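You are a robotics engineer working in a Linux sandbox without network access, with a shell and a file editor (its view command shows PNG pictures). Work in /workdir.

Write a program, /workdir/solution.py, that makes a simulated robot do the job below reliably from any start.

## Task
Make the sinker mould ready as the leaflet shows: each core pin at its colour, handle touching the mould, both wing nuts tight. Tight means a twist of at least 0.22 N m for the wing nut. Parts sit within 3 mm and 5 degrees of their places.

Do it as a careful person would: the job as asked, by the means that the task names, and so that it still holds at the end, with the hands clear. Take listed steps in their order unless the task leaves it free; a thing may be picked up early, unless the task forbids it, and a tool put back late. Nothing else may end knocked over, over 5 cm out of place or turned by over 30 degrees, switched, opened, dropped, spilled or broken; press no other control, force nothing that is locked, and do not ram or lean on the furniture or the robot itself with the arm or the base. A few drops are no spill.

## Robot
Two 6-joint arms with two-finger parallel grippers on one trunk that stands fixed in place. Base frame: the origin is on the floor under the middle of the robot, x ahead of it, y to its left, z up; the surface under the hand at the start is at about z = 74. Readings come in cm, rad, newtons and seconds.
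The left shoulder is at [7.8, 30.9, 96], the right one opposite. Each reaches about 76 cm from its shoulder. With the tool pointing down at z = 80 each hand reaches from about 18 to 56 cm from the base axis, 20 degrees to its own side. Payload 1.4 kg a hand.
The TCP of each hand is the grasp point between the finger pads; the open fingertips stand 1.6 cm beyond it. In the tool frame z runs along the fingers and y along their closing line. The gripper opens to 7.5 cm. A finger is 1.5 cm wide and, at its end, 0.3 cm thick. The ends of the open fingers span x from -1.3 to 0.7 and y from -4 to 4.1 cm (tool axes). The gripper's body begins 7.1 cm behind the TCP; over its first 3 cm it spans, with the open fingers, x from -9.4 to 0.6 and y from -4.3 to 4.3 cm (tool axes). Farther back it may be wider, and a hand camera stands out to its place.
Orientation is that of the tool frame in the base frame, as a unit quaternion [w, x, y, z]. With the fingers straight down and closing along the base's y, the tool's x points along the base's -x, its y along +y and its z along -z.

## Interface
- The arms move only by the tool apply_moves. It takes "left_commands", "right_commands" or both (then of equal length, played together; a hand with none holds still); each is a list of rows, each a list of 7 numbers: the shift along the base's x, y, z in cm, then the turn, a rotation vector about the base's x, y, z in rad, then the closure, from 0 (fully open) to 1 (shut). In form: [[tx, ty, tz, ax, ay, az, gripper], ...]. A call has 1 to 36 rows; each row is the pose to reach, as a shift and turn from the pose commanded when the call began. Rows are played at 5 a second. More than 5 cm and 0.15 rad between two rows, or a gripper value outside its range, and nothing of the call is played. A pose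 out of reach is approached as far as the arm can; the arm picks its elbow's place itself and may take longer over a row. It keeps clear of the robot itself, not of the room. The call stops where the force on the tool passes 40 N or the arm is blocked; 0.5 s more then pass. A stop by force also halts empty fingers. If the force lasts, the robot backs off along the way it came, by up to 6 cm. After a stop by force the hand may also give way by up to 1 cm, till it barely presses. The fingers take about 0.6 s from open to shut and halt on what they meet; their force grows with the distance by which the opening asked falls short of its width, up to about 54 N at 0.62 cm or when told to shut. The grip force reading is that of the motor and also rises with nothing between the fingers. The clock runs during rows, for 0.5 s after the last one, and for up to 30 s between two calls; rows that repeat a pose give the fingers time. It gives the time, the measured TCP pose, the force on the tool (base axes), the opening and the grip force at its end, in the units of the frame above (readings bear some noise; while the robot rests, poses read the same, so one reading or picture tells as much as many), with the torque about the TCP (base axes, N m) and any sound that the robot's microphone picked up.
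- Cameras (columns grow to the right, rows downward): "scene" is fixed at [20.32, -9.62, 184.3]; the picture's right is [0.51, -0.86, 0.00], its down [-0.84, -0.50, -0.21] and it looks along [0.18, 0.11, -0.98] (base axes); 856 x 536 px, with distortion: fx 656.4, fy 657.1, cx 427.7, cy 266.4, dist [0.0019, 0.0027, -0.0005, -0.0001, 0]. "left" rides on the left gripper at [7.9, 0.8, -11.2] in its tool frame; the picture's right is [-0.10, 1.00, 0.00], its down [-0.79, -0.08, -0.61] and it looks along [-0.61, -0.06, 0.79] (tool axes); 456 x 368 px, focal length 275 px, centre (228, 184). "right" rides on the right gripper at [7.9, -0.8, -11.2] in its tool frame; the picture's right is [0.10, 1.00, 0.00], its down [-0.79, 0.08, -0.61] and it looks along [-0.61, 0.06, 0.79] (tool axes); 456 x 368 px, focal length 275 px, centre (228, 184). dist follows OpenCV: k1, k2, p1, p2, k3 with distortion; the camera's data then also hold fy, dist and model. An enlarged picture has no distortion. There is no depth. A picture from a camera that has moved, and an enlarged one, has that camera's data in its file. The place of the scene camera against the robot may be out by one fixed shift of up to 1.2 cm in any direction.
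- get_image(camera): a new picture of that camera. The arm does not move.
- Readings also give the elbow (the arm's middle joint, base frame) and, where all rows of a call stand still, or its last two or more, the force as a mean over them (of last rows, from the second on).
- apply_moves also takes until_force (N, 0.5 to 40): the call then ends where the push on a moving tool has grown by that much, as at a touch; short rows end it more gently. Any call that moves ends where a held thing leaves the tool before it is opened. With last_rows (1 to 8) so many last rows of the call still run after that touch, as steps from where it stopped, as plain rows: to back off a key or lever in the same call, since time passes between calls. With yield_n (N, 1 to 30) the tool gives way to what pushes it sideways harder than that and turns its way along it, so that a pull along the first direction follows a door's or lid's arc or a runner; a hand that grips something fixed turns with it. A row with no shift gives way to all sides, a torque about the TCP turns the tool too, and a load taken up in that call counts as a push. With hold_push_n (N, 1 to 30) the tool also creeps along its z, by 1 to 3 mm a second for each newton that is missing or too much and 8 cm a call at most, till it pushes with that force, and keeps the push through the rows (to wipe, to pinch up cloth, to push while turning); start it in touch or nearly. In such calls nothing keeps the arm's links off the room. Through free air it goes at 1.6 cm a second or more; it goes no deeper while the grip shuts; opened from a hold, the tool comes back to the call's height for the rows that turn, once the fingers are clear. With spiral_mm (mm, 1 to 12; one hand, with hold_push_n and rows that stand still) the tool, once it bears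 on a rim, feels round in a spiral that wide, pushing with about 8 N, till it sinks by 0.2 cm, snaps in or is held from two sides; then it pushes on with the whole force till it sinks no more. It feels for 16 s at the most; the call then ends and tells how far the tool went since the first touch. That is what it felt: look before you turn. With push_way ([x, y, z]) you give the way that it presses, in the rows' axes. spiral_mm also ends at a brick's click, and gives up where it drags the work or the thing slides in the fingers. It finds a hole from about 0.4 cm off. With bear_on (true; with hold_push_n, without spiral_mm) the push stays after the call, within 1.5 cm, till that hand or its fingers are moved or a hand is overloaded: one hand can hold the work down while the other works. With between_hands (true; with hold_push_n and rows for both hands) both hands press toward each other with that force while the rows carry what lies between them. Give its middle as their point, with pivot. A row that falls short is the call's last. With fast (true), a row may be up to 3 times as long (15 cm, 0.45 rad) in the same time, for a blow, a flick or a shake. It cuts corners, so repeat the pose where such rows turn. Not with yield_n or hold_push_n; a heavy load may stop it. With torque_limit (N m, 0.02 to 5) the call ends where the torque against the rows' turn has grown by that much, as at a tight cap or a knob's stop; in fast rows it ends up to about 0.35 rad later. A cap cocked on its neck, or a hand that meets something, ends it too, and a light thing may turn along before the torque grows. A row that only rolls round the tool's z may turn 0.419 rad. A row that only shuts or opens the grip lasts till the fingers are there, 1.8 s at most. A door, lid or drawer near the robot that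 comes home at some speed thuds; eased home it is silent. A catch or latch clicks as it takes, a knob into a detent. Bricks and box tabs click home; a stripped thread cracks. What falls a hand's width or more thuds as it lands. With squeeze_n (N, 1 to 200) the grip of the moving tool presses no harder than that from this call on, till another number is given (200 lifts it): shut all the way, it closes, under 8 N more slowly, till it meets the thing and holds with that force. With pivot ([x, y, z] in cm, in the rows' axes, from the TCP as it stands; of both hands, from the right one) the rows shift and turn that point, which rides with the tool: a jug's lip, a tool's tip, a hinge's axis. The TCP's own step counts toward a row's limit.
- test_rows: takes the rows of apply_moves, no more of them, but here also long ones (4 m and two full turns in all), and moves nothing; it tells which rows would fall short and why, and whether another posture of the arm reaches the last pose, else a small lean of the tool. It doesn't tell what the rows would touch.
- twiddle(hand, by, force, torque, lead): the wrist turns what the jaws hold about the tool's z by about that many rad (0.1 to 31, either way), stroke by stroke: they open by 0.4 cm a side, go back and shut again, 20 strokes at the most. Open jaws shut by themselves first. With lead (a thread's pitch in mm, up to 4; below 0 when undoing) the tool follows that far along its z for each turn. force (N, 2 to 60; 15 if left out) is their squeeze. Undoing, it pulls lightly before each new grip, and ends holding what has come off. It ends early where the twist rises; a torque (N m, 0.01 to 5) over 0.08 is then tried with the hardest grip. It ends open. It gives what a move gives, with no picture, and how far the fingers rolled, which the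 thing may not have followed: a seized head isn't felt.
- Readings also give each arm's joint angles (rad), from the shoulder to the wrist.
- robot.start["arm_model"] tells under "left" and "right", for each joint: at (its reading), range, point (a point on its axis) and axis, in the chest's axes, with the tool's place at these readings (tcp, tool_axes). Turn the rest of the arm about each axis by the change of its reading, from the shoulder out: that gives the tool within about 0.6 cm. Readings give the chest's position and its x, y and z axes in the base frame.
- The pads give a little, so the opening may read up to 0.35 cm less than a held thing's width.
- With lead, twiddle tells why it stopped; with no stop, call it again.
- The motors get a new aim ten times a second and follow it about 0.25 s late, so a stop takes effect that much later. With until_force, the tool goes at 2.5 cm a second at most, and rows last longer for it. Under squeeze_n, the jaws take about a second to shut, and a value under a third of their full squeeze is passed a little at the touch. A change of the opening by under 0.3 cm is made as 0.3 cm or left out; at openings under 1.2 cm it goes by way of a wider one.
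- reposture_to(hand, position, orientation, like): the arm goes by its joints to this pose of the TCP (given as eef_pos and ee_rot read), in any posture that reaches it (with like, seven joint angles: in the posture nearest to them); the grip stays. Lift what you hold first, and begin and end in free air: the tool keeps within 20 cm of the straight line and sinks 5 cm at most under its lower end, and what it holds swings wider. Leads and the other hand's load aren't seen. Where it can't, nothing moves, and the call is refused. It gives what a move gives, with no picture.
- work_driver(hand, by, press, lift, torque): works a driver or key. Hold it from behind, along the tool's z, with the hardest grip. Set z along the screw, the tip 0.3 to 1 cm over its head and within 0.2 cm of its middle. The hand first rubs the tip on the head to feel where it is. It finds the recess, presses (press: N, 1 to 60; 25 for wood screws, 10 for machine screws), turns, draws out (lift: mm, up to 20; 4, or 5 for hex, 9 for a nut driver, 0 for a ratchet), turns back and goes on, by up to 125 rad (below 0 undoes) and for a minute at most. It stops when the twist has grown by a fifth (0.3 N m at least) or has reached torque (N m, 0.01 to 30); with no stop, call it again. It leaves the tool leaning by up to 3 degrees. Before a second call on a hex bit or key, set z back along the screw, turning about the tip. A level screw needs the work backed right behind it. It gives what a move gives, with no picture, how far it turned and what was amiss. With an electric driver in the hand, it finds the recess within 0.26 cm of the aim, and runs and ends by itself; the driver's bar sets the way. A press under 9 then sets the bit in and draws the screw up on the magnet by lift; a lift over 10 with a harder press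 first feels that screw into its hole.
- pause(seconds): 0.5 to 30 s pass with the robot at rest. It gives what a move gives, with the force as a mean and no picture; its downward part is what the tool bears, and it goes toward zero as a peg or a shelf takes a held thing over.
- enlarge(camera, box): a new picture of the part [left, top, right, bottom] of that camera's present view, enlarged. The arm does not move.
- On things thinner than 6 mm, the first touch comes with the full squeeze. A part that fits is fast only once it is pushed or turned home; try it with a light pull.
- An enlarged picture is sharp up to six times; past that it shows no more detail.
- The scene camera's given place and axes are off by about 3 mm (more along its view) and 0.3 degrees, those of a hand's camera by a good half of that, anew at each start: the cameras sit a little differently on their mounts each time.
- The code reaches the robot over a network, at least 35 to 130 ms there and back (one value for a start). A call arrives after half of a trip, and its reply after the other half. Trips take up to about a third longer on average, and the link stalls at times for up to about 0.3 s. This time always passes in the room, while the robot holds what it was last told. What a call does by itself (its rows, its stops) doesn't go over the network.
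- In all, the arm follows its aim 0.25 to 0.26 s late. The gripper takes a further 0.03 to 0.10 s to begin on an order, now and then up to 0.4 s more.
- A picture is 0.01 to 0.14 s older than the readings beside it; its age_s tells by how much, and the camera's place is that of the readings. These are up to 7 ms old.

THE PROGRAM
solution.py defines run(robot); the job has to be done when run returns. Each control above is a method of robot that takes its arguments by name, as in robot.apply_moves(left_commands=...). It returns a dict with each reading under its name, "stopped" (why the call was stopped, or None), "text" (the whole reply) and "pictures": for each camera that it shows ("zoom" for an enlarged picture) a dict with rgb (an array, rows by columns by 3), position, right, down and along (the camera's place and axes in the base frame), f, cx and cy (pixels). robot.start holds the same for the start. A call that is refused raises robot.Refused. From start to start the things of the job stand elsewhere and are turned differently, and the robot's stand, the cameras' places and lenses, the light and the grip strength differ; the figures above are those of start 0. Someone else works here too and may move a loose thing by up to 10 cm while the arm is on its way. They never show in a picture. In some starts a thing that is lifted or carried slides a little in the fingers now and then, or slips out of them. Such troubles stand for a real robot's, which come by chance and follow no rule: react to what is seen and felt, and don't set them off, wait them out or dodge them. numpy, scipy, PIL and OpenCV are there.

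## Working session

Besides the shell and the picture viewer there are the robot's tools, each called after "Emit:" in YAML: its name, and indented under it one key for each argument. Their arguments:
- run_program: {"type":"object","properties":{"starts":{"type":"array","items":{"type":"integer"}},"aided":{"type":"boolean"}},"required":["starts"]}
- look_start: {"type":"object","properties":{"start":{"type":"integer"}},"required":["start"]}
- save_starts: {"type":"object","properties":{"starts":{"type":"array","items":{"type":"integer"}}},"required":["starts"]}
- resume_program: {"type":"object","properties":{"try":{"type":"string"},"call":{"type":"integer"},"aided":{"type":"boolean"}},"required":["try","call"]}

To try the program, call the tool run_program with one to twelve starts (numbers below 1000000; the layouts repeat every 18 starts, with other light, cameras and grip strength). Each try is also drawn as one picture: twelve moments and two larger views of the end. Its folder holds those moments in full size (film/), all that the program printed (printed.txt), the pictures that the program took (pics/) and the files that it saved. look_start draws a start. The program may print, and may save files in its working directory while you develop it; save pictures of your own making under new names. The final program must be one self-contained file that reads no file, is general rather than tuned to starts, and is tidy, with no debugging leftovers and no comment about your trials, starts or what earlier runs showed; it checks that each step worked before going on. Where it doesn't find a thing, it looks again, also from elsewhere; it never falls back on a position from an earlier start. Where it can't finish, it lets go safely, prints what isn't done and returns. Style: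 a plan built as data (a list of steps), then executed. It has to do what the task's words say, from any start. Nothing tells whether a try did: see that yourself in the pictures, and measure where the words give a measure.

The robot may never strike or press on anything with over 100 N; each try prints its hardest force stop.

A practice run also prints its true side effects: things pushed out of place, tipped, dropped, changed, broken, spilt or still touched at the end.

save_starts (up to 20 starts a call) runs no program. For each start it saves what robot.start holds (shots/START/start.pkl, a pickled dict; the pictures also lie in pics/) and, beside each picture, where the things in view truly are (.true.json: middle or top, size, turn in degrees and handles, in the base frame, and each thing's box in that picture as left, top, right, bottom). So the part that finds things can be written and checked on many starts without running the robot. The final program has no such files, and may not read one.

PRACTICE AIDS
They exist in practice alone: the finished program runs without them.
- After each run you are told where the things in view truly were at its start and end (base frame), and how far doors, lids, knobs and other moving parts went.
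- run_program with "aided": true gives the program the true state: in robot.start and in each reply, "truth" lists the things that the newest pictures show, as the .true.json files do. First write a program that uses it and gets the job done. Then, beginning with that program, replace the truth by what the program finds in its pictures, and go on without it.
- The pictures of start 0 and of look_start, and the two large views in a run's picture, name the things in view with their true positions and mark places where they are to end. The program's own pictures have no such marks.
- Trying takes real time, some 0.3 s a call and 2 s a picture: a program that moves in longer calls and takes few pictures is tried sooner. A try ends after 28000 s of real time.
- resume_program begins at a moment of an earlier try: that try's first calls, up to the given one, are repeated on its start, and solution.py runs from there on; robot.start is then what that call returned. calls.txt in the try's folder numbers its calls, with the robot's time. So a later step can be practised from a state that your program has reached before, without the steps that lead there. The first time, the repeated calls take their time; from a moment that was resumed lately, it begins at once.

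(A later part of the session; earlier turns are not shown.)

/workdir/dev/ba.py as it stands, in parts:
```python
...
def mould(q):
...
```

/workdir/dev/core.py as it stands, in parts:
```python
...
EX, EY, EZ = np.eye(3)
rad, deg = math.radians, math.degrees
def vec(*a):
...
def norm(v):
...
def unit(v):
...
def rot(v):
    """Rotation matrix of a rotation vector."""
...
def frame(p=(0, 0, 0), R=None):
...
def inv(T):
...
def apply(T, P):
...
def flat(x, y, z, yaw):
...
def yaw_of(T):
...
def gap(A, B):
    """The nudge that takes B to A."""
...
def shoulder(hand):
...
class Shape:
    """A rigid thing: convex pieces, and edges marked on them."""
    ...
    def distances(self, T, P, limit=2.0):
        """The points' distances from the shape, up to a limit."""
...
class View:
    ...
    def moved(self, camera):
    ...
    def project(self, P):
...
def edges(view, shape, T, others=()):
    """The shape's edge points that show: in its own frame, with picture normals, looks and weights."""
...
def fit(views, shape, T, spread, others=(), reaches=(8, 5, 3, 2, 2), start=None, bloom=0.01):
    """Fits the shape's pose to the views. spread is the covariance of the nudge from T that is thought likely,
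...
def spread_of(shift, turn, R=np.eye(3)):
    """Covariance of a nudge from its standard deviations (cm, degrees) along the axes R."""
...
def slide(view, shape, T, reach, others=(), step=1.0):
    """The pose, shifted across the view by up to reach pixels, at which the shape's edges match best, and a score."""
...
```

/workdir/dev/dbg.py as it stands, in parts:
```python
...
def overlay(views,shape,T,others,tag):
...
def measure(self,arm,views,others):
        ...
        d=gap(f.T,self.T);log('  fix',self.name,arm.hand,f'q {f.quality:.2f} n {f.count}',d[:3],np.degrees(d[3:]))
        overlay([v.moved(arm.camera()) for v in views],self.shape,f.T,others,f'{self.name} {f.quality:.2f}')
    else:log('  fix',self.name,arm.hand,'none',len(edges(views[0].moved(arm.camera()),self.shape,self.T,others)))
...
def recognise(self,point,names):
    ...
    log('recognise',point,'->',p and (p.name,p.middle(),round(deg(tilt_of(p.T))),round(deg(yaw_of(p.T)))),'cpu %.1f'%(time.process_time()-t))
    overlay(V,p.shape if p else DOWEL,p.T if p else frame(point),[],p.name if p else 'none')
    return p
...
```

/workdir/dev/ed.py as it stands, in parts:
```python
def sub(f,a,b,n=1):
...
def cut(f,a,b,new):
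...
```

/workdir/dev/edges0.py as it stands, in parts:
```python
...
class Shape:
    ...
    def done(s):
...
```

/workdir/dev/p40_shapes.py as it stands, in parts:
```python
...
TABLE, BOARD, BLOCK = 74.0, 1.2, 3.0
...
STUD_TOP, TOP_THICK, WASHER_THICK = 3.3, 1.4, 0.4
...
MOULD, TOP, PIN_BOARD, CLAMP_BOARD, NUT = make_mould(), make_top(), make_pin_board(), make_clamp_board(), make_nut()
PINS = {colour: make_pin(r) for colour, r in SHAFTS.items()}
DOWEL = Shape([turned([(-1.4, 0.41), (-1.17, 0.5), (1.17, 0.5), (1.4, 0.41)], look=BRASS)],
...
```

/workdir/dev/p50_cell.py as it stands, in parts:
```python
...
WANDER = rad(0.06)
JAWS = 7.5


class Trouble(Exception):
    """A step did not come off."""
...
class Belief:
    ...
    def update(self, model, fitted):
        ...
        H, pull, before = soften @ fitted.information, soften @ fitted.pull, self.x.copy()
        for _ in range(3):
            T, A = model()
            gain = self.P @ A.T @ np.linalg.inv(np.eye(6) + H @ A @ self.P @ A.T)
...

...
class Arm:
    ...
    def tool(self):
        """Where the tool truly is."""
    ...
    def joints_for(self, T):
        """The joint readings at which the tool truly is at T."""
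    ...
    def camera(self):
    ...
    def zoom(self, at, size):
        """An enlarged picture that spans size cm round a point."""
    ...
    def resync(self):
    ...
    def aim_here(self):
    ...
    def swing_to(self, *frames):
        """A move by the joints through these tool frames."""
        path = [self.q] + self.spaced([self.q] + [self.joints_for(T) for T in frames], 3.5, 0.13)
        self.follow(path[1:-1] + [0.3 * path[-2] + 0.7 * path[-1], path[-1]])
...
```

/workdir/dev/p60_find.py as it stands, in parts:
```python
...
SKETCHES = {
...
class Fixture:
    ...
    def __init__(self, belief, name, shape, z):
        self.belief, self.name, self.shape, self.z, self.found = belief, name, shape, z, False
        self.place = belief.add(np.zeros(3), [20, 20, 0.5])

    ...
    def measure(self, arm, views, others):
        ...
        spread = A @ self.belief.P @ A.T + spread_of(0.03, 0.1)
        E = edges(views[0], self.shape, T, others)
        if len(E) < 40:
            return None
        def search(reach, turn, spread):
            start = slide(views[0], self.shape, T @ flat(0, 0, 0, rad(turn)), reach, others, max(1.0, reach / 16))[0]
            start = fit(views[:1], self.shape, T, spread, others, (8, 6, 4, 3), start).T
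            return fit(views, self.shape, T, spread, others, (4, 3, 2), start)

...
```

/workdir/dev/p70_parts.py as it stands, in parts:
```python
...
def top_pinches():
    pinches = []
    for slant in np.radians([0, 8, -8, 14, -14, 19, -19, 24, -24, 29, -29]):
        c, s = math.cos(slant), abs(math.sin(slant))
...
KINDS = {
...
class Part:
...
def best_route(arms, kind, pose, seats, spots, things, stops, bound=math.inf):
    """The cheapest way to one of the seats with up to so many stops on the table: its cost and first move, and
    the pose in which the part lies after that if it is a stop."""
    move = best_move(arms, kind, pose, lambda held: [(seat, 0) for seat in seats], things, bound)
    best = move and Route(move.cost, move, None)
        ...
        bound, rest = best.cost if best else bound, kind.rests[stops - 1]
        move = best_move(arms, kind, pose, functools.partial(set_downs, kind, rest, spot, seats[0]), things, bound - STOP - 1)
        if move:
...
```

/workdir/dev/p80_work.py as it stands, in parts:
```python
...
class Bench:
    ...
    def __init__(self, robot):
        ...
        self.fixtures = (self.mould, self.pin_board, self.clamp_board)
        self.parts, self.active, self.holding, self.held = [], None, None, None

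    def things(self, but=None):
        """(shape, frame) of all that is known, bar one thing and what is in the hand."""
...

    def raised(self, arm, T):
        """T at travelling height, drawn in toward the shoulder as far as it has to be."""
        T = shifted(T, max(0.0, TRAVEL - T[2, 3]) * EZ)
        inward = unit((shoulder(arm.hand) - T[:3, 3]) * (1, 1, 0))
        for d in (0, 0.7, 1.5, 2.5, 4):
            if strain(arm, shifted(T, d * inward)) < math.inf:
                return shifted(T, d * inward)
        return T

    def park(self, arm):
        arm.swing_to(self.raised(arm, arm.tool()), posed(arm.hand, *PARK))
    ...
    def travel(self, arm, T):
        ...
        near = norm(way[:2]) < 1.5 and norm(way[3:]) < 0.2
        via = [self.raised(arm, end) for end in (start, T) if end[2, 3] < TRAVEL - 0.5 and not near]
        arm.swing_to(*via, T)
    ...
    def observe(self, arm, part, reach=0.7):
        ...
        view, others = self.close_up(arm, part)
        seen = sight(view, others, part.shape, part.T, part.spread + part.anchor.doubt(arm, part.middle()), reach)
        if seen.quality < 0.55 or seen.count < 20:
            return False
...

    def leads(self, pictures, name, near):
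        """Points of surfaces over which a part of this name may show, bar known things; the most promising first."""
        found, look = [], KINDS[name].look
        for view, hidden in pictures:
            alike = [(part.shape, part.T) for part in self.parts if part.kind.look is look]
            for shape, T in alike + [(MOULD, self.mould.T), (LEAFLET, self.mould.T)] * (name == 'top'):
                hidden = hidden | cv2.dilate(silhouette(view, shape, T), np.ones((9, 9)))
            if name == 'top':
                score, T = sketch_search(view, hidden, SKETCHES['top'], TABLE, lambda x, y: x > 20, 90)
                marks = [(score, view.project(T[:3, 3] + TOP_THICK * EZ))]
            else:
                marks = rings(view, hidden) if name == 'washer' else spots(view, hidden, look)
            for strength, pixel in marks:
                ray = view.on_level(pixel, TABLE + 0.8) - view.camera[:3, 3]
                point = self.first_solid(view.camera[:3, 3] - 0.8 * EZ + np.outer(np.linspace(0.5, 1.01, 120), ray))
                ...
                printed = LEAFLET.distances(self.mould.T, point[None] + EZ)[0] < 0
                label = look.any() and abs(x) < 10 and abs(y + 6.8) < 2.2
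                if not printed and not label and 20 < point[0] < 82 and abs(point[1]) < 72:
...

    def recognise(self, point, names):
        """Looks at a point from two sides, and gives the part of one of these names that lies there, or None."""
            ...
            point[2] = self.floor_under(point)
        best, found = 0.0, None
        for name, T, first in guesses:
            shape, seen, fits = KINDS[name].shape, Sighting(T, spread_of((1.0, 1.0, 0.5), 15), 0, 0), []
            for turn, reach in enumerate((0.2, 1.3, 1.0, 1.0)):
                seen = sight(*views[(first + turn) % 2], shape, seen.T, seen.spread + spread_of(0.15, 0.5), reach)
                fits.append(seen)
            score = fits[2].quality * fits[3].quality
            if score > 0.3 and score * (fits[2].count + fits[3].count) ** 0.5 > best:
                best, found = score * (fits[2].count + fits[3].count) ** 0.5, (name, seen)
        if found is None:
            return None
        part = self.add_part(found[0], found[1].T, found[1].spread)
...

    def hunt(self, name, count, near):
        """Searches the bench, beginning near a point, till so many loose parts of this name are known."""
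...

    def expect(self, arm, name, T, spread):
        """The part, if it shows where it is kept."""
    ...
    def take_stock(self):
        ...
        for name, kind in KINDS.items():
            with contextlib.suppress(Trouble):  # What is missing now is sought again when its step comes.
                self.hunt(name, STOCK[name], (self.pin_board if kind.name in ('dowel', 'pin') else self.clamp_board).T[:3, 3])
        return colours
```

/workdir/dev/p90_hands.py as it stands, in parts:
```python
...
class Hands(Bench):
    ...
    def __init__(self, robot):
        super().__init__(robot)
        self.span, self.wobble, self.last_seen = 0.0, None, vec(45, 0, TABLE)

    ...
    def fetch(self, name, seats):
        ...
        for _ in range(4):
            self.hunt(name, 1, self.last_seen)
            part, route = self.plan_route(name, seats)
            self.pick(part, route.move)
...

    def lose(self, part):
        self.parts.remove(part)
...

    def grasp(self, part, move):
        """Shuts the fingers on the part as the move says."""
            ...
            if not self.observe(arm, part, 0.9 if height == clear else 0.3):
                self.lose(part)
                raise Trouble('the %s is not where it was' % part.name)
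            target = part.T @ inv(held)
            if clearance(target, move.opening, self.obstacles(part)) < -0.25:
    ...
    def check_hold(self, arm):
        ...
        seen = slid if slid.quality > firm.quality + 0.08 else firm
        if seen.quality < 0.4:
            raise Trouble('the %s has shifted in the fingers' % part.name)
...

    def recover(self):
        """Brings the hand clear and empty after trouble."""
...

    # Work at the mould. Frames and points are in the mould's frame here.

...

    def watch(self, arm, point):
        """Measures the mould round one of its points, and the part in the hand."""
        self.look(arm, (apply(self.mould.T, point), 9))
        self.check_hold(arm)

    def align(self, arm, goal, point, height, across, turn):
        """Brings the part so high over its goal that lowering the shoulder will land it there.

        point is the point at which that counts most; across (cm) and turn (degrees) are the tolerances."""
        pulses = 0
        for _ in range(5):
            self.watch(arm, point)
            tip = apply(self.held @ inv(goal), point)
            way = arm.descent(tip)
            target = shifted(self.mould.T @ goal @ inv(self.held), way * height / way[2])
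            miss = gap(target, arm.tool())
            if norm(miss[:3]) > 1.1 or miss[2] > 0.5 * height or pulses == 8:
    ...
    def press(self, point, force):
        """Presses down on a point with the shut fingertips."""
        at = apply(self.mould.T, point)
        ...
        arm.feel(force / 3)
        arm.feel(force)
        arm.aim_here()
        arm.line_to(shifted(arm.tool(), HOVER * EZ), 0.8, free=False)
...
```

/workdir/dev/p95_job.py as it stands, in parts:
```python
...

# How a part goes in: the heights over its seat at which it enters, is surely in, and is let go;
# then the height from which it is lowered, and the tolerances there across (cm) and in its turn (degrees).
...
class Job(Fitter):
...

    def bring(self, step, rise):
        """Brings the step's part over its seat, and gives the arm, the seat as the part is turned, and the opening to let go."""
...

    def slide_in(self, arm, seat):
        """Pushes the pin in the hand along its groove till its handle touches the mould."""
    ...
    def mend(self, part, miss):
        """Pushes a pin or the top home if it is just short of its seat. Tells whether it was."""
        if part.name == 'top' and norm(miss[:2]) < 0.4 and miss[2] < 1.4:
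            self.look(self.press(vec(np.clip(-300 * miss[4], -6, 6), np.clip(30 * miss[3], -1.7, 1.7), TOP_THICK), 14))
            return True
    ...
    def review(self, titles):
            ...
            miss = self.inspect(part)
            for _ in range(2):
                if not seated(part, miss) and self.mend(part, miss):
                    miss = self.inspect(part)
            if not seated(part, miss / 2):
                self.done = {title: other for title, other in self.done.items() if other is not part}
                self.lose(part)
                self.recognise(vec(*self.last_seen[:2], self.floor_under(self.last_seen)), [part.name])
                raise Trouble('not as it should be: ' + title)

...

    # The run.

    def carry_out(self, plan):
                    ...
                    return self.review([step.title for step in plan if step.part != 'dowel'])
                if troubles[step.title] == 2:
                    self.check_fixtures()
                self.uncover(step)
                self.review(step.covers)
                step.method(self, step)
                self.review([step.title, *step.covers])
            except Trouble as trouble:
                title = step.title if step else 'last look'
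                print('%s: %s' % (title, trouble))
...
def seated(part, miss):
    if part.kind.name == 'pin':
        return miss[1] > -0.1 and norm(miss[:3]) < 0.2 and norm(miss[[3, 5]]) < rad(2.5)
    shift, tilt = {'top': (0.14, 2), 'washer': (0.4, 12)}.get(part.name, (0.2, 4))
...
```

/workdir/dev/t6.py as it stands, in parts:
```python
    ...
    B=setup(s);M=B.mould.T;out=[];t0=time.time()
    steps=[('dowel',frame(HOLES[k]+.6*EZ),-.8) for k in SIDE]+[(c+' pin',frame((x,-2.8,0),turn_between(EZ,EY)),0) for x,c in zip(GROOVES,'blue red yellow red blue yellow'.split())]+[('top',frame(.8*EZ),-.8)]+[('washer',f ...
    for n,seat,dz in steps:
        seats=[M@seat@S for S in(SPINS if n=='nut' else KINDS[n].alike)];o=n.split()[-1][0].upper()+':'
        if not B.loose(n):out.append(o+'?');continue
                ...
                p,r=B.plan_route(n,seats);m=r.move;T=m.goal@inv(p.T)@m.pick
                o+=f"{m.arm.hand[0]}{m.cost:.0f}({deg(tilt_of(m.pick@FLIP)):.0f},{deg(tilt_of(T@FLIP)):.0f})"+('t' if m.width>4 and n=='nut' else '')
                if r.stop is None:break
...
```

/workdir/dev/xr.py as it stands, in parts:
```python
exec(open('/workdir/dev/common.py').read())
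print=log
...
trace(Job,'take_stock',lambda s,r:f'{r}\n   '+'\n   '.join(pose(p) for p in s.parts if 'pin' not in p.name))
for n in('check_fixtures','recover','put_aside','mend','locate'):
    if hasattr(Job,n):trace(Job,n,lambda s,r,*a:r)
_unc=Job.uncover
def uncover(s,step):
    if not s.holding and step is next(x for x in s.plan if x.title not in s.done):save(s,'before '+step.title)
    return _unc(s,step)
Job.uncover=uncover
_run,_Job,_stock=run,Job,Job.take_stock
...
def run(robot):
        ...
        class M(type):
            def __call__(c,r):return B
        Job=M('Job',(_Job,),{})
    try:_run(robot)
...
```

```bash
cd /workdir/dev; cat > e.py <<'EOF'
from ed import *
# ---- closed mould as the reference once the top is on
sub('p40_shapes.py',"PINS = {colour","CLOSED_MOULD = Shape(MOULD.solids + TOP.solids, np.vstack([MOULD.marks, TOP.marks]))\nPINS = {colour")
sub('p60_find.py',"""        self.belief, self.name, self.shape, self.z, self.found = belief, name, shape, z, False
""","""        self.belief, self.name, self.shape, self.z = belief, name, shape, z
        self.found = self.closed = False
""")
sub('p60_find.py',"""        E = edges(views[0], self.shape, T, others)
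        if len(E) < 40:""","""        shape, others = (CLOSED_MOULD, [other for other in others if other[0] is not TOP]) if self.closed else (self.shape, others)
        E = edges(views[0], shape, T, others)
        if len(E) < 40:""")
for a in ("slide(views[0], self.shape,","fit(views[:1], self.shape,","fit(views, self.shape,","fit(views, self.shape,"):
    sub('p60_find.py',a,a.replace('self.shape','shape'))
# ---- gentle carrying
sub('p50_cell.py','''        """A move by the joints through these tool frames."""
        path = [self.q] + self.spaced([self.q] + [self.joints_for(T) for T in frames], 3.5, 0.13)''','''        """A move by the joints through these tool frames, slower with a heavy thing."""
        pace = 0.5 if self.payload > HEAVY else 1.0
        path = [self.q] + self.spaced([self.q] + [self.joints_for(T) for T in frames], 3.5 * pace, 0.13 * pace)''')
sub('p50_cell.py',"JAWS = 7.5\n","JAWS, HEAVY = 7.5, 0.2\n")
cut('p80_work.py','    def raised(','    def park(','''    def raised(self, arm, T):
        """T at travelling height, drawn in toward the shoulder as far as it has to be. A heavy thing is kept low and near."""
        heavy, inward = arm.payload > HEAVY, (shoulder(arm.hand) - T[:3, 3]) * (1, 1, 0)
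        T = shifted(T, max(0.0, TRAVEL - 2 * heavy - T[2, 3]) * EZ)
        for d in np.array([0, 0.7, 1.5, 2.5, 4]) + heavy * np.clip(norm(inward) - 48, 0, 5):
            if strain(arm, shifted(T, d * unit(inward))) < math.inf:
                return shifted(T, d * unit(inward))
        return T

''')
sub('p80_work.py',"if end[2, 3] < TRAVEL - 0.5 and not near]","if end[2, 3] < TRAVEL - (3 if arm.payload > HEAVY else 0.5) and not near]")
# ---- observing and recognising
cut('p80_work.py',"        seen = sight(view, others, part.shape, part.T, part.spread + part.anchor","        if seen.quality < 0.55 or","""        spread = part.spread + part.anchor.doubt(arm, part.middle())
        seen = sight(view, others, part.shape, part.T, spread, reach)
        if seen.quality < 0.75:
            wider = sight(view, others, part.shape, part.T, spread + spread_of(0.4, 2), reach + 0.7)
            seen = wider if wider.quality > seen.quality + 0.12 else seen
""")
cut('p80_work.py','    def leads(','            for strength, pixel in marks','''    def leads(self, pictures, name, near):
        """Points of surfaces over which a part of this name may show, bar known things; the most promising first."""
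        found, look = [], KINDS[name].look
        for view, hidden in pictures:
            alike = [(part.shape, part.T) for part in self.parts if part.kind.look is look]
            for shape, T in alike + [(LEAFLET, self.mould.T)] * (name == 'top'):
                hidden = hidden | cv2.dilate(silhouette(view, shape, T), np.ones((9, 9)))
            if name == 'top':
                sketched = sketch_search(view, hidden | silhouette(view, MOULD, self.mould.T), SKETCHES['top'], TABLE, lambda x, y: x > 20, 90)
                guesses = [sketched] + [(0.8, T) for T in stripes(view, hidden, TABLE + 1)]
                marks = [(score, view.project(T[:3, 3] + TOP_THICK * EZ)) for score, T in guesses]
            else:
                marks = rings(view, hidden) if name == 'washer' else spots(view, hidden, look)
''')
sub('p80_work.py',"label = look.any() and abs(x)","label = name not in ('top', 'washer') and abs(x)")
cut('p80_work.py','    def recognise(','        best, found = 0.0, None','''    def guesses(self, arm, point, names):
        """A view round a point of a surface, and the likeliest (name, pose) of a part that lies there."""
        if names == ['top']:
            view, hidden = self.overview(arm)
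            T = sketch_search(view, hidden, SKETCHES['top'], point[2], lambda x, y: np.hypot(x - point[0], y - point[1]) < 10, 90)[1]
            poses = [T @ flat(x, 0, 0, turn) for x in (0, 3, -3) for turn in (0, math.pi)]
            tips = [frame((0, -2.8, 0.9), rot(EX * rad(angle))) @ frame((0, 2.8, -0.9)) for angle in (0, 22, -22)]
            poses += [T @ tip for z in (0.5, 3, 5.5) for T in stripes(view, hidden, TABLE + z) for tip in tips if norm((T[:3, 3] - point)[:2]) < 13]
            return view, [('top', T) for T in poses]
        view = arm.zoom(point + 0.8 * EZ, max(CLOSE_UPS[name] for name in names) + 2)
        ranked = [(score, name, T) for name in names
                  for score, T in match(view, KINDS[name].shape, KINDS[name].look, likely_poses(KINDS[name], point), 2.2)]
        return view, [(name, T) for _, name, T in sorted(ranked, key=lambda r: -r[0])[:10]]

    def recognise(self, point, names):
        """Looks at a place from two sides, and gives the part of one of these names that lies there, or None."""
        arm, views, guesses, large = None, [], [], names == ['top']
        for bearing in (28, -28):
            if guesses and not large:
                point = apply(guesses[0][1], KINDS[guesses[0][0]].shape.solids[0].middle)
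            point = vec(*point[:2], self.floor_under(point))
            arm = self.go_and_see(point, 34 if large else 18, bearing, arm)
            view, likely = self.guesses(arm, point, names)
            guesses += [(name, T, len(views)) for name, T in likely]
            views.append((view, self.in_view(arm)))
''')
cut('p80_work.py',"        best, found = 0.0, None","        if found is None","""        best, found = 0.0, None
        for name, T, first in guesses:
            shape, seen, fits = KINDS[name].shape, Sighting(T, spread_of((1.0, 1.0, 1.0 if large else 0.5), 15), 0, 0), []
            for turn, reach in enumerate((1.3 if large else 0.2, 1.3, 1.0, 1.0)):
                seen = sight(*views[(first + turn) % 2], shape, seen.T, seen.spread + spread_of(0.15, 0.5), reach)
                fits.append(seen)
            score, count = fits[2].quality * fits[3].quality, fits[2].count + fits[3].count
            likely = (score > 0.5 and count > 400 if large else score > 0.3) and apply(seen.T, shape.points)[:, 2].min() > TABLE - 1
            if likely and score * math.sqrt(count) > best:
                best, found = score * math.sqrt(count), (name, seen)
""")
cut('p80_work.py','    def hunt(','    def expect(','''    def missing(self, name):
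        return STOCK[name] - sum(part.name == name for part in self.parts)

    def hunt(self, name, near, count):
        """Searches the bench, beginning near a point, for so many more parts of this name."""
        look, left = KINDS[name].look, self.missing(name) - count
        for pictures in self.sweeps(near) if count else ():
            for point in self.leads(pictures, name, near)[:4]:
                if all(norm((point - p.middle())[:2]) > 2 for p in self.parts if p.kind.look is look):
                    with contextlib.suppress(OutOfSight):
                        self.recognise(point, [other for other in KINDS if KINDS[other].look is look and self.missing(other)])
                if self.missing(name) <= left:
                    return

    def refind(self, part):
        """Forgets a part's pose, and looks for it afresh: where it was, then all round."""
        self.parts.remove(part)
        self.last_seen = part.middle()
        with contextlib.suppress(OutOfSight):
            if self.recognise(self.last_seen, [part.name]):
                return
        self.hunt(part.name, self.last_seen, 1)

''')
sub('p80_work.py',"""            with contextlib.suppress(Trouble):  # What is missing now is sought again when its step comes.
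                self.hunt(name, STOCK[name], (self.pin_board if kind.name in ('dowel', 'pin') else self.clamp_board).T[:3, 3])
""","""            self.hunt(name, (self.pin_board if kind.name in ('dowel', 'pin') else self.clamp_board).T[:3, 3], self.missing(name))
""")
sub('p80_work.py',"        self.parts, self.active, self.holding, self.held = [], None, None, None\n","        self.parts, self.active, self.holding, self.held = [], None, None, None\n        self.last_seen = vec(45, 0, TABLE)\n")
sub('p90_hands.py',"self.span, self.wobble, self.last_seen = 0.0, None, vec(45, 0, TABLE)","self.span, self.wobble = 0.0, None")
sub('p90_hands.py',"""            self.hunt(name, 1, self.last_seen)
""","""            if not self.loose(name):
                self.hunt(name, self.last_seen, 1)
            if not self.loose(name):
                raise Trouble('a %s could not be found' % name)
""")
cut('p90_hands.py','    def lose(','    def grasp(','')
sub('p90_hands.py',"""                self.lose(part)
                raise Trouble('the %s is not where""","""                self.refind(part)
                raise Trouble('the %s is not where""")
sub('p90_hands.py',"""            self.lose(part)
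            self.recognise(stop[:3, 3] * (1, 1, 0) + TABLE * EZ, [part.name])
""","""            self.refind(part)
""")
sub('p90_hands.py',"seen.quality < 0.4:","seen.quality < 0.25:")
cut('p90_hands.py','    def recover(','    # Work at the mould','''    def free_hand(self, arm, patience):
        """Empties the hand: on the table while there is patience, else where it is."""
        if self.holding and arm.width > 0.4 * self.span and patience:
            arm.line_to(shifted(arm.tool(), HOVER * EZ), 0.5, free=False)
            arm.resync()
            self.put_aside(arm)
        else:
            self.let_go(arm, max(arm.width + 1.4 * (arm.closure == 1), (1 - arm.closure) * JAWS))

    def recover(self):
        """Brings the hand clear and empty after trouble, and finds the part that it held."""
        part = self.holding
        for patience in (2, 1, 0) if self.active else ():
            with contextlib.suppress(Trouble):
                self.free_hand(self.active, patience)
                break
        if part in self.parts:
            with contextlib.suppress(Trouble):
                self.refind(part)

''')
# ---- seats with costs
sub('p70_parts.py','''    """The cheapest way to one of the seats with up to so many stops on the table: its cost and first move, and
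    the pose in which the part lies after that if it is a stop."""
    move = best_move(arms, kind, pose, lambda held: [(seat, 0) for seat in seats], things, bound)''','''    """The cheapest way to one of the (frame, cost) seats with up to so many stops on the table: its cost and first move,
    and the pose in which the part lies after that if it is a stop."""
    move = best_move(arms, kind, pose, lambda held: seats, things, bound)''')
sub('p70_parts.py',"functools.partial(set_downs, kind, rest, spot, seats[0])","functools.partial(set_downs, kind, rest, spot, seats[0][0])")
sub('p70_parts.py',"[0, 8, -8, 14, -14, 19, -19, 24, -24, 29, -29]","[0, 8, -8, 14, -14, 19, -19, 24, -24, 29, -29, 34, -34]")
# ---- work at the mould
cut('p90_hands.py','    def watch(','            tip = apply(','''    def watch(self, arm, point):
        """Measures the mould round one of its points, and the part in the hand. Tells whether the mould showed."""
        seen = self.look(arm, (apply(self.mould.T, point), 9))
        self.check_hold(arm)
        return self.mould in seen

    def align(self, arm, goal, point, height, across, turn):
        """Brings the part so high over its goal that lowering the shoulder will land it there.

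        point is the point at which that counts most; across (cm) and turn (degrees) are the tolerances."""
        pulses = blind = 0
        for _ in range(5):
            blind = 0 if self.watch(arm, point) else blind + 1
            if blind > 2:
                raise Trouble('the mould is not where it was')
''')
sub('p90_hands.py','"""Presses down on a point with the shut fingertips."""','"""Presses down on a point of the top with the shut fingertips; at the front also rearward, off the pins\' handles."""')
sub('p90_hands.py',"""        arm.feel(force)
        arm.aim_here()""","""        arm.push(self.mould.T[:3, :3] @ vec(0, max(0.0, -3.5 * point[1]), -force))
        arm.aim_here()""")
cut('p95_job.py',"# How a part goes in","GONE =",'''# How a part goes in: the heights over its seat at which it enters, is surely in, and may be let go;
# then the height from which it is lowered, and the tolerances there across (cm) and in its turn (degrees).
Entry = namedtuple('Entry', 'meets caught releases approach')
ENTRIES = {'dowel': Entry(1.6, 0.95, [0.8], (0.35, 0.05, 1.5)),
           'top': Entry(STUD_TOP, STUD_TOP - 0.8, [0.2, 0.7, 1.2, 1.8, 2.4], (0.5, 0.06, (1, 1, 0.3))),
           'washer': Entry(1.9, 1.25, [1.0], (0.35, 0.06, 2)),
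           'nut': Entry(0.8, 0.2, [0.0], (0.35, 0.06, 2))}
''')
cut('p95_job.py','    def bring(','    def slide_in(','''    def bring(self, step, rises):
        """Takes up the step's part. Gives the arm, the seat as the part is turned, and the height and opening at which to let go."""
        alike = SPINS if step.part == 'nut' else KINDS[step.part].alike
        move = self.fetch(step.part, [(self.mould.T @ shifted(step.seat, rise * EZ) @ turn, rise - rises[0]) for rise in rises for turn in alike])
        goal = inv(self.mould.T) @ move.goal
        return move.arm, frame(step.seat[:3, 3], goal), goal[2, 3] - step.seat[2, 3], move.release

    def hover(self, arm, goal):
        self.travel(arm, self.mould.T @ goal @ inv(self.held))

    def put_on(self, step):
        """Lets a part down into its hole or over its studs."""
        entry = ENTRIES[step.part]
        arm, seat, rise, opening = self.bring(step, entry.releases)
        self.hover(arm, shifted(seat, (entry.meets + 2.5) * EZ))
        point = seat[:3, 3] * (1, 1, 0) + EZ * (0 if step.part == 'dowel' else STUD_TOP)
        self.engage(arm, shifted(seat, entry.meets * EZ), point, entry.meets - entry.caught, entry.approach)
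        if step.part == 'top':
            self.sink(arm, shifted(seat, rise * EZ))
        if step.part == 'nut':
            seat = flat(*seat[:3, 3], yaw_of(self.placed(arm)))
        self.leave(arm, step, seat, opening)
        if step.part == 'top':
            self.press(vec(0, -1.6, TOP_THICK), 10)

    def lay_in(self, step):
        """Lays a pin in its groove and slides it in."""
        arm, seat, _, opening = self.bring(step, [0.0])
        self.hover(arm, shifted(seat, 2.5 * EZ))
        for _ in range(4):
            self.align(arm, shifted(seat, -0.4 * EY), seat[:3, 3] * (1, 0, 0), 0.45, 0.05, (2, 2, 0.6))
            arm.feel(2)
            arm.feel(1.5, 1.5)
            self.watch(arm, seat[:3, 3])
            miss = gap(self.placed(arm), seat)
            if abs(miss[0]) < 0.15 and miss[2] < 0.25:
                self.slide_in(arm, seat)
                return self.leave(arm, step, seat, opening)
        raise Trouble('the %s would not lie in its groove' % step.part)

''')
sub('p95_job.py',"np.clip(30 * miss[3], -1.7, 1.7), TOP_THICK), 14))","np.clip(30 * miss[3], -1.7, 1.7), TOP_THICK), 12))")
sub('p95_job.py',"miss[2] < 1.4:","miss[2] < 2:")
sub('p95_job.py',"            for _ in range(2):\n                if not seated","            for _ in range(3):\n                if not seated")
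sub('p95_job.py',"""                self.done = {title: other for title, other in self.done.items() if other is not part}
                self.lose(part)
                self.recognise(vec(*self.last_seen[:2], self.floor_under(self.last_seen)), [part.name])
""","""                self.undo(part)
                self.refind(part)
""")
cut('p95_job.py','    def uncover(','    # The run.','''    def undo(self, part):
        """Counts the steps about this part as not done."""
        self.done = {title: other for title, other in self.done.items() if other is not part}
        part.home, self.mould.closed = False, self.mould.closed and part.name != 'top'

    def move_aside(self, part):
        """Moves a part from the mould to a free piece of the table. Tells whether an arm could."""
        kind, arms = part.kind, list(self.arms.values())
        for rest, spot in itertools.product(kind.rests, self.free_spots(part)):
            move = best_move(arms, kind, part.T, functools.partial(set_downs, kind, rest, spot, part.T), self.obstacles(part))
            if move:
                self.undo(part)
                self.pick(part, move)
                self.set_down(move.arm, move.goal, move.release, at_rest(kind, rest, move.goal, spot))
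                return True
        return False

    def uncover(self, step):
        """Takes off what has been put over a step's seat."""
        for later in reversed(self.plan):
            if later.title in self.done and step.title in later.covers:
                part = self.done[later.title]
                if part.name == 'nut' and part.local[2, 3] < 2.3:
                    raise Trouble('the nut over it is screwed on')
                self.uncover(later)
                if not self.move_aside(part):
                    raise Trouble('the %s over it cannot be taken off' % part.name)

    def clear_mould(self, step):
        """Takes off what has fallen on the mould, unless it is the very part that the step needs."""
        over = apply(self.mould.T, [(x, y, z) for x in range(-12, 13) for y in range(-4, 3) for z in (0.5, 1.9)])
        for part in [part for part in self.parts if not part.home]:
            if self.loose(step.part) != [part] and part.shape.distances(part.T, over).min() < 0.4:
                self.move_aside(part)

''')
sub('p95_job.py',"""                if troubles[step.title] == 2:
                    self.check_fixtures()
                self.uncover(step)
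""","""                if troubles[step.title] in (2, 4):
                    self.check_fixtures()
                self.clear_mould(step)
                self.uncover(step)
""")
sub('p95_job.py',"""                self.review([step.title, *step.covers])
""","""                self.review([step.title, *step.covers])
                self.mould.closed |= step.part == 'top'
""")
sub('p95_job.py',"miss[1] > -0.1 and norm(miss[:3]) < 0.2","miss[1] > -0.14 and norm(miss[:3]) < 0.22")
# dev
sub('xr.py',"_unc=Job.uncover\ndef uncover(s,step):","_unc=Job.clear_mould\ndef uncover(s,step):")
sub('xr.py',"Job.uncover=uncover","Job.clear_mould=uncover")
sub('xr.py',"'mend','locate')","'mend','locate','move_aside','refind')")
sub('common.py',"    return B\ndef tru","    B.mould.closed=any(p.name=='top' for p in B.done.values())\n    return B\ndef tru")
sub('dbg.py',"overlay([v.moved(arm.camera()) for v in views],self.shape,f.T,others,","overlay([v.moved(arm.camera()) for v in views],CLOSED_MOULD if self.closed else self.shape,f.T,[o for o in others if not(self.closed and o[0] is TOP)],")
sub('dbg.py',"    overlay(V,p.shape","    V=V or [self.active.wide.moved(self.active.camera())]\n    overlay(V,p.shape")
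sub('t6.py',"seats=[M@seat@S for S in(SPINS if n=='nut' else KINDS[n].alike)]","seats=[(M@shifted(seat,r*EZ)@S,r) for r in([0,.5,1,1.6,2.2] if n=='top' else [0]) for S in(SPINS if n=='nut' else KINDS[n].alike)]")
sub('t6.py',"('top',frame(.8*EZ),-.8)","('top',frame(.2*EZ),-.2)")
sub('t6.py',"+('t' if m.width>4 and n=='nut' else '')","+('t' if m.width>4 and n=='nut' else '')+(f'h{m.goal[2,3]-77:.1f}' if n=='top' else '')")
EOF
python e.py; python build.py xr.py; grep -n "lose(" p*.py; (./r t6.py 0 1 2 3 4 5 6 7 8 > /tmp/o1 & ./r t6.py 9 10 11 12 13 14 15 16 17 > /tmp/o2; wait); cat /tmp/o1 /tmp/o2
```

```text
0 D:l0(16,16) D:l3(36,36) P:l1(8,8) P:l1(8,8) P:l1(16,16) P:l1(16,16) P:l2(24,24) P:l3(30,30) T:r2(8,8)h0.7 W:r2(24,24) W:r0(0,0) N:r3(24,24) N:r11(14,54)t>r1(0,0) 4s
1 D:l0(8,8) D:l1(30,30) P:l1(8,8) P:l1(8,8) P:l1(8,8) P:l1(8,8) P:l1(16,16) P:l1(16,16) T:r4(28,28)h1.2 W:l3(42,42) W:r1(16,16) N:l4(42,42) N:r5(12,26)t>l6(35,55)t 18s
2 D:l1(24,24) D:r0(8,8) P:l1(16,16) P:l1(16,16) P:l2(24,24) P:l2(30,30) P:l3(30,30) P:l3(24,28) T:r2(16,16)h0.2 W:r2(30,30) W:r0(0,0) N:r3(30,30) N:r5(26,22)t 4s
3 D:l0(16,16) D:l2(36,36) P:l1(8,8) P:l1(8,8) P:l1(16,16) P:l1(16,16) P:l2(24,24) P:l2(16,22) T:r3(8,8)h1.2 W:r1(24,24) W:r0(0,0) N:r2(24,24) N:r6(6,45)t 3s
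4 D:l0(16,16) D:l2(36,36) P:l1(8,8) P:l1(8,8) P:l1(16,16) P:l1(16,16) P:l2(24,24) P:l2(24,24) T:r3(8,8)h1.2 W:r1(24,24) W:r0(0,0) N:r2(24,24) N:r1(0,0) 4s
5 D:l0(16,16) D:? P:l1(8,8) P:l1(16,16) P:l1(16,16) P:l2(24,24) P:l2(30,30) P:l3(24,28) T:r1(8,8)h0.7 W:r1(24,24) W:r0(0,0) N:r2(24,24) N:r2(8,8) 3s
6 D:l1(24,24) D:l3(42,42) P:l1(16,16) P:l1(16,16) P:l2(16,16) P:l2(24,24) P:l2(30,30) P:l3(24,28) T:r5(21,21)h1.2 W:r3(42,42) W:r1(16,16) N:r4(42,42) N:r2(16,16) 4s
7 D:l2(30,30) D:l3(42,42) P:l1(8,8) P:l1(8,8) P:l1(16,16) P:l2(24,24) P:l2(30,30) P:l3(16,22) T:r4(16,16)h1.2 W:r2(36,36) W:r1(16,16) N:r3(36,36) N:r1(16,16) 4s
8 D:l2(24,24) D:l3(42,42) P:l1(16,16) P:l1(16,16) P:l1(16,16) P:l2(24,24) P:l2(24,24) P:l2(30,30) T:r2(0,0)h-3.0>l6(46,46)h0.2 W:l4(42,42) W:r1(24,24) N:r1(8,0)>l2(16,16) N:r4(24,2)t>l6(42,48)t 17s
9 D:l1(24,24) D:r1(24,24) P:l1(16,16) P:l1(16,16) P:l2(24,24) P:l2(24,24) P:l3(30,30) P:l3(24,28) T:r3(12,12)h0.2 W:r2(36,36) W:r1(8,8) N:r3(36,36) N:r1(8,8) 4s
10 D:l1(24,24) D:r3(36,36) P:l1(16,16) P:l1(16,16) P:l2(24,24) P:l2(24,24) P:l3(30,30) P:l3(24,28) T:r3(11,11)h1.2 W:r2(30,30) W:r0(0,0) N:r2(30,30) N:r1(0,0) 4s
11 D:l1(24,24) D:l4(46,46) P:l1(16,16) P:l1(16,16) P:l2(24,24) P:l2(30,30) P:l3(24,28) P:l4(30,33) T:r3(0,0)h0.2 W:r2(30,30) W:r1(8,8) N:r2(30,30) N:r1(8,8) 4s
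12 D:l2(30,30) D:r4(42,42) P:l1(16,16) P:l2(24,24) P:l2(24,24) P:l2(30,30) P:l3(36,36) P:l4(30,33) T:r5(28,28)h1.2 W:r4(46,46) W:r1(24,24) N:r5(46,46)t N:r5(13,29)t 4s
13 D:r4(46,46) D:l3(42,38)>r3(36,36) P:l4(36,39) P:r4(41,30) P:r6(46,36) P:l1(16,13)>r2(24,27) P:l1(16,11)>r2(24,27) P:l1(16,13)>r2(24,27) T:FAIL W:l4(42,42) W:l2(8,0)>r4(30,30) N:r4(42,42) N:r2(30,30) 18s
14 D:l0(16,16) D:r0(8,8) P:l1(8,8) P:l1(16,16) P:l1(16,16) P:l2(24,24) P:l3(16,22) P:r3(34,16) T:r2(0,0)h0.7 W:r2(24,24) W:r0(0,0) N:r3(30,30) N:r3(8,8)t 4s
15 D:l1(24,24) D:l4(46,46) P:l1(16,16) P:l1(16,16) P:l2(24,24) P:l2(24,24) P:l2(30,30) P:l3(36,36) T:r7(28,28)h1.2 W:r5(46,46) W:r1(24,24) N:r6(46,46)t N:r8(12,54)t>r3(24,24)t 6s
16 D:l0(8,8) D:r2(30,30) P:l1(8,8) P:l1(8,8) P:l1(8,8) P:l1(8,8) P:l1(8,8) P:l1(16,16) T:r1(16,16)h0.2 W:r2(30,30) W:r0(0,0) N:r8(26,41)t>l1(0,0) N:r4(24,2)t>l6(42,48)t 12s
17 D:l1(24,24) D:l5(42,42) P:l1(8,8) P:l1(8,8) P:l1(8,8) P:l1(8,8) P:l1(8,8) P:l1(8,8) T:r2(30,30)h0.2 W:l2(36,36) W:r0(8,8) N:r8(42,42)t N:r7(46,44)t 6s
```

```bash
cd /workdir; ls; ls dev; wc -l dev/p*.py solution.py; cat dev/resume.txt 2>/dev/null; cat dev/xr.py
```

```text
dev
pics
runs
shots
solution.py
start0
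L
S
__pycache__
armerr.py
armfit.py
ba.py
build.py
ck.py
common.py
core.py
dbg.py
dv.py
e.py
ed.py
edges0.py
kin0.py
lib0.py
lib1.py
mont.py
nutx.py
p00_head.py
p10_geom.py
p20_arm.py
p30_vision.py
p40_shapes.py
p50_cell.py
p60_find.py
p70_parts.py
p80_work.py
p90_hands.py
p92_nuts.py
p95_job.py
pc.py
pl.py
pm.py
r
rect.py
resume.txt
rp.py
st.py
st1.py
t.py
t1.py
t2.py
t20.py
t21.py
t22.py
t3.py
t4.py
t5.py
t6.py
tops.pkl
tr.py
x1.py
x2.py
x3.py
x4.py
x5.py
x6.py
xr.py
xs.py
    17 dev/p00_head.py
    84 dev/p10_geom.py
    57 dev/p20_arm.py
   257 dev/p30_vision.py
   139 dev/p40_shapes.py
   285 dev/p50_cell.py
   218 dev/p60_find.py
   258 dev/p70_parts.py
   377 dev/p80_work.py
   253 dev/p90_hands.py
   109 dev/p92_nuts.py
   253 dev/p95_job.py
    12 dev/pc.py
     9 dev/pl.py
    47 dev/pm.py
  2374 solution.py
  4749 total
027_start2/ck879.pklexec(open('/workdir/dev/common.py').read())
print=log
def trace(cls,name,after=lambda s,r,*a:'',before=None):
    f=getattr(cls,name)
    def g(s,*a,**k):
        if before:log('>',name,before(s,*a))
        t=time.process_time()
        try:r=f(s,*a,**k)
        except Trouble as e:log('X',name,repr(e));raise
        log('<',name,after(s,r,*a),'cpu %.0f'%(time.process_time()-t) if time.process_time()-t>3 else '');return r
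    setattr(cls,name,g)
def key(p):return p.name.split()[0]
def held(s,arm):return f"{where(s,arm)} {[t for t in tru(key(s.holding)) if norm(vec(*t[0])-s.placed(arm)[:3,3])<3.5]}" if s.holding else ''
def pose(p):return p and f'{p.name} {p.middle().round(1)} tilt {deg(tilt_of(p.T)):.0f} yaw {deg(yaw_of(p.T)):.0f}'
trace(Job,'plan_route',lambda s,r,*a:f'{pose(r[0])} {mv(r[1].move)} goal lean {deg(tilt_of(r[1].move.goal@inv(r[0].T)@r[1].move.pick@FLIP)):.0f} stop {None if r[1].stop is None else r[1].stop[:3,3]}')
trace(Job,'pick',lambda s,r,p,m:f'w {m.arm.width} held {s.held[:3,3]} vs plan {gap(s.held,inv(m.pick)@STATE["pT"])}',lambda s,p,m:STATE.update(pT=p.T) or '')
trace(Job,'align',lambda s,r,arm,*a:held(s,arm))
trace(Job,'touched',lambda s,r,arm,pt,sunk:f'sunk {sunk:.2f} '+held(s,arm))
trace(Job,'engage',lambda s,r,arm,*a:held(s,arm))
trace(Job,'sink',lambda s,r,arm,*a:held(s,arm))
trace(Job,'set_down',lambda s,r,*a:[pose(p) for p in s.parts if not p.home and p.middle()[0]<45 and p.middle()[2]<75.6 and abs(p.middle()[1])<28])
trace(Job,'press',lambda s,r,*a:tru('top'))
trace(Job,'miss',lambda s,r,arm,p:f'{p.name} {None if r is None else "GONE" if r is GONE else str(r[:3])+str(np.degrees(r[3:]).round(1))} {[t for t in tru(key(p)) if norm(vec(*t[0])-p.local[:3,3])<2.2]}')
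trace(Job,'take_hub',lambda s,r,w,n,e:f'{w.arm.hand} {deg(r):.0f} deg lean {deg(tilt_of(w.arm.tool()@FLIP)):.0f} w {w.arm.width} z {n.local[2,3]:.2f} yaw {deg(yaw_of(n.local))%180:.0f} {[t for t in tru("nut") if t[0][0]*n.local[0,3]>0]}')
trace(Job,'turn_nut',lambda s,r,a,*x:f'{r} T {a.torque} {tru("nut") if r else ""}')
trace(Job,'take_stock',lambda s,r:f'{r}\n   '+'\n   '.join(pose(p) for p in s.parts if 'pin' not in p.name))
for n in('check_fixtures','recover','put_aside','mend','locate','move_aside','refind'):
    if hasattr(Job,n):trace(Job,n,lambda s,r,*a:r)
_unc=Job.clear_mould
def uncover(s,step):
    if not s.holding and step is next(x for x in s.plan if x.title not in s.done):save(s,'before '+step.title)
    return _unc(s,step)
Job.clear_mould=uncover
_run,_Job,_stock=run,Job,Job.take_stock
def take_stock(s):
    if not getattr(s,'colours',None):s.colours=_stock(s)
    return s.colours
Job.take_stock=take_stock
def run(robot):
    global Job
    hook(robot)
    if robot.start['time_s']>0:
        B=load(robot,_Job,'/workdir/runs/'+open('/workdir/dev/resume.txt').read().strip())
        class M(type):
            def __call__(c,r):return B
        Job=M('Job',(_Job,),{})
    try:_run(robot)
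    except Exception:builtins.print(traceback.format_exc()[-300:]);log(traceback.format_exc())
    finish();LOG.flush()
    L=open('log.txt').read().split('\n');builtins.print('\n'.join([l[:150] for l in L if '] X ' in l][:0]+[l[:150] for l in L[-2:]]))
```

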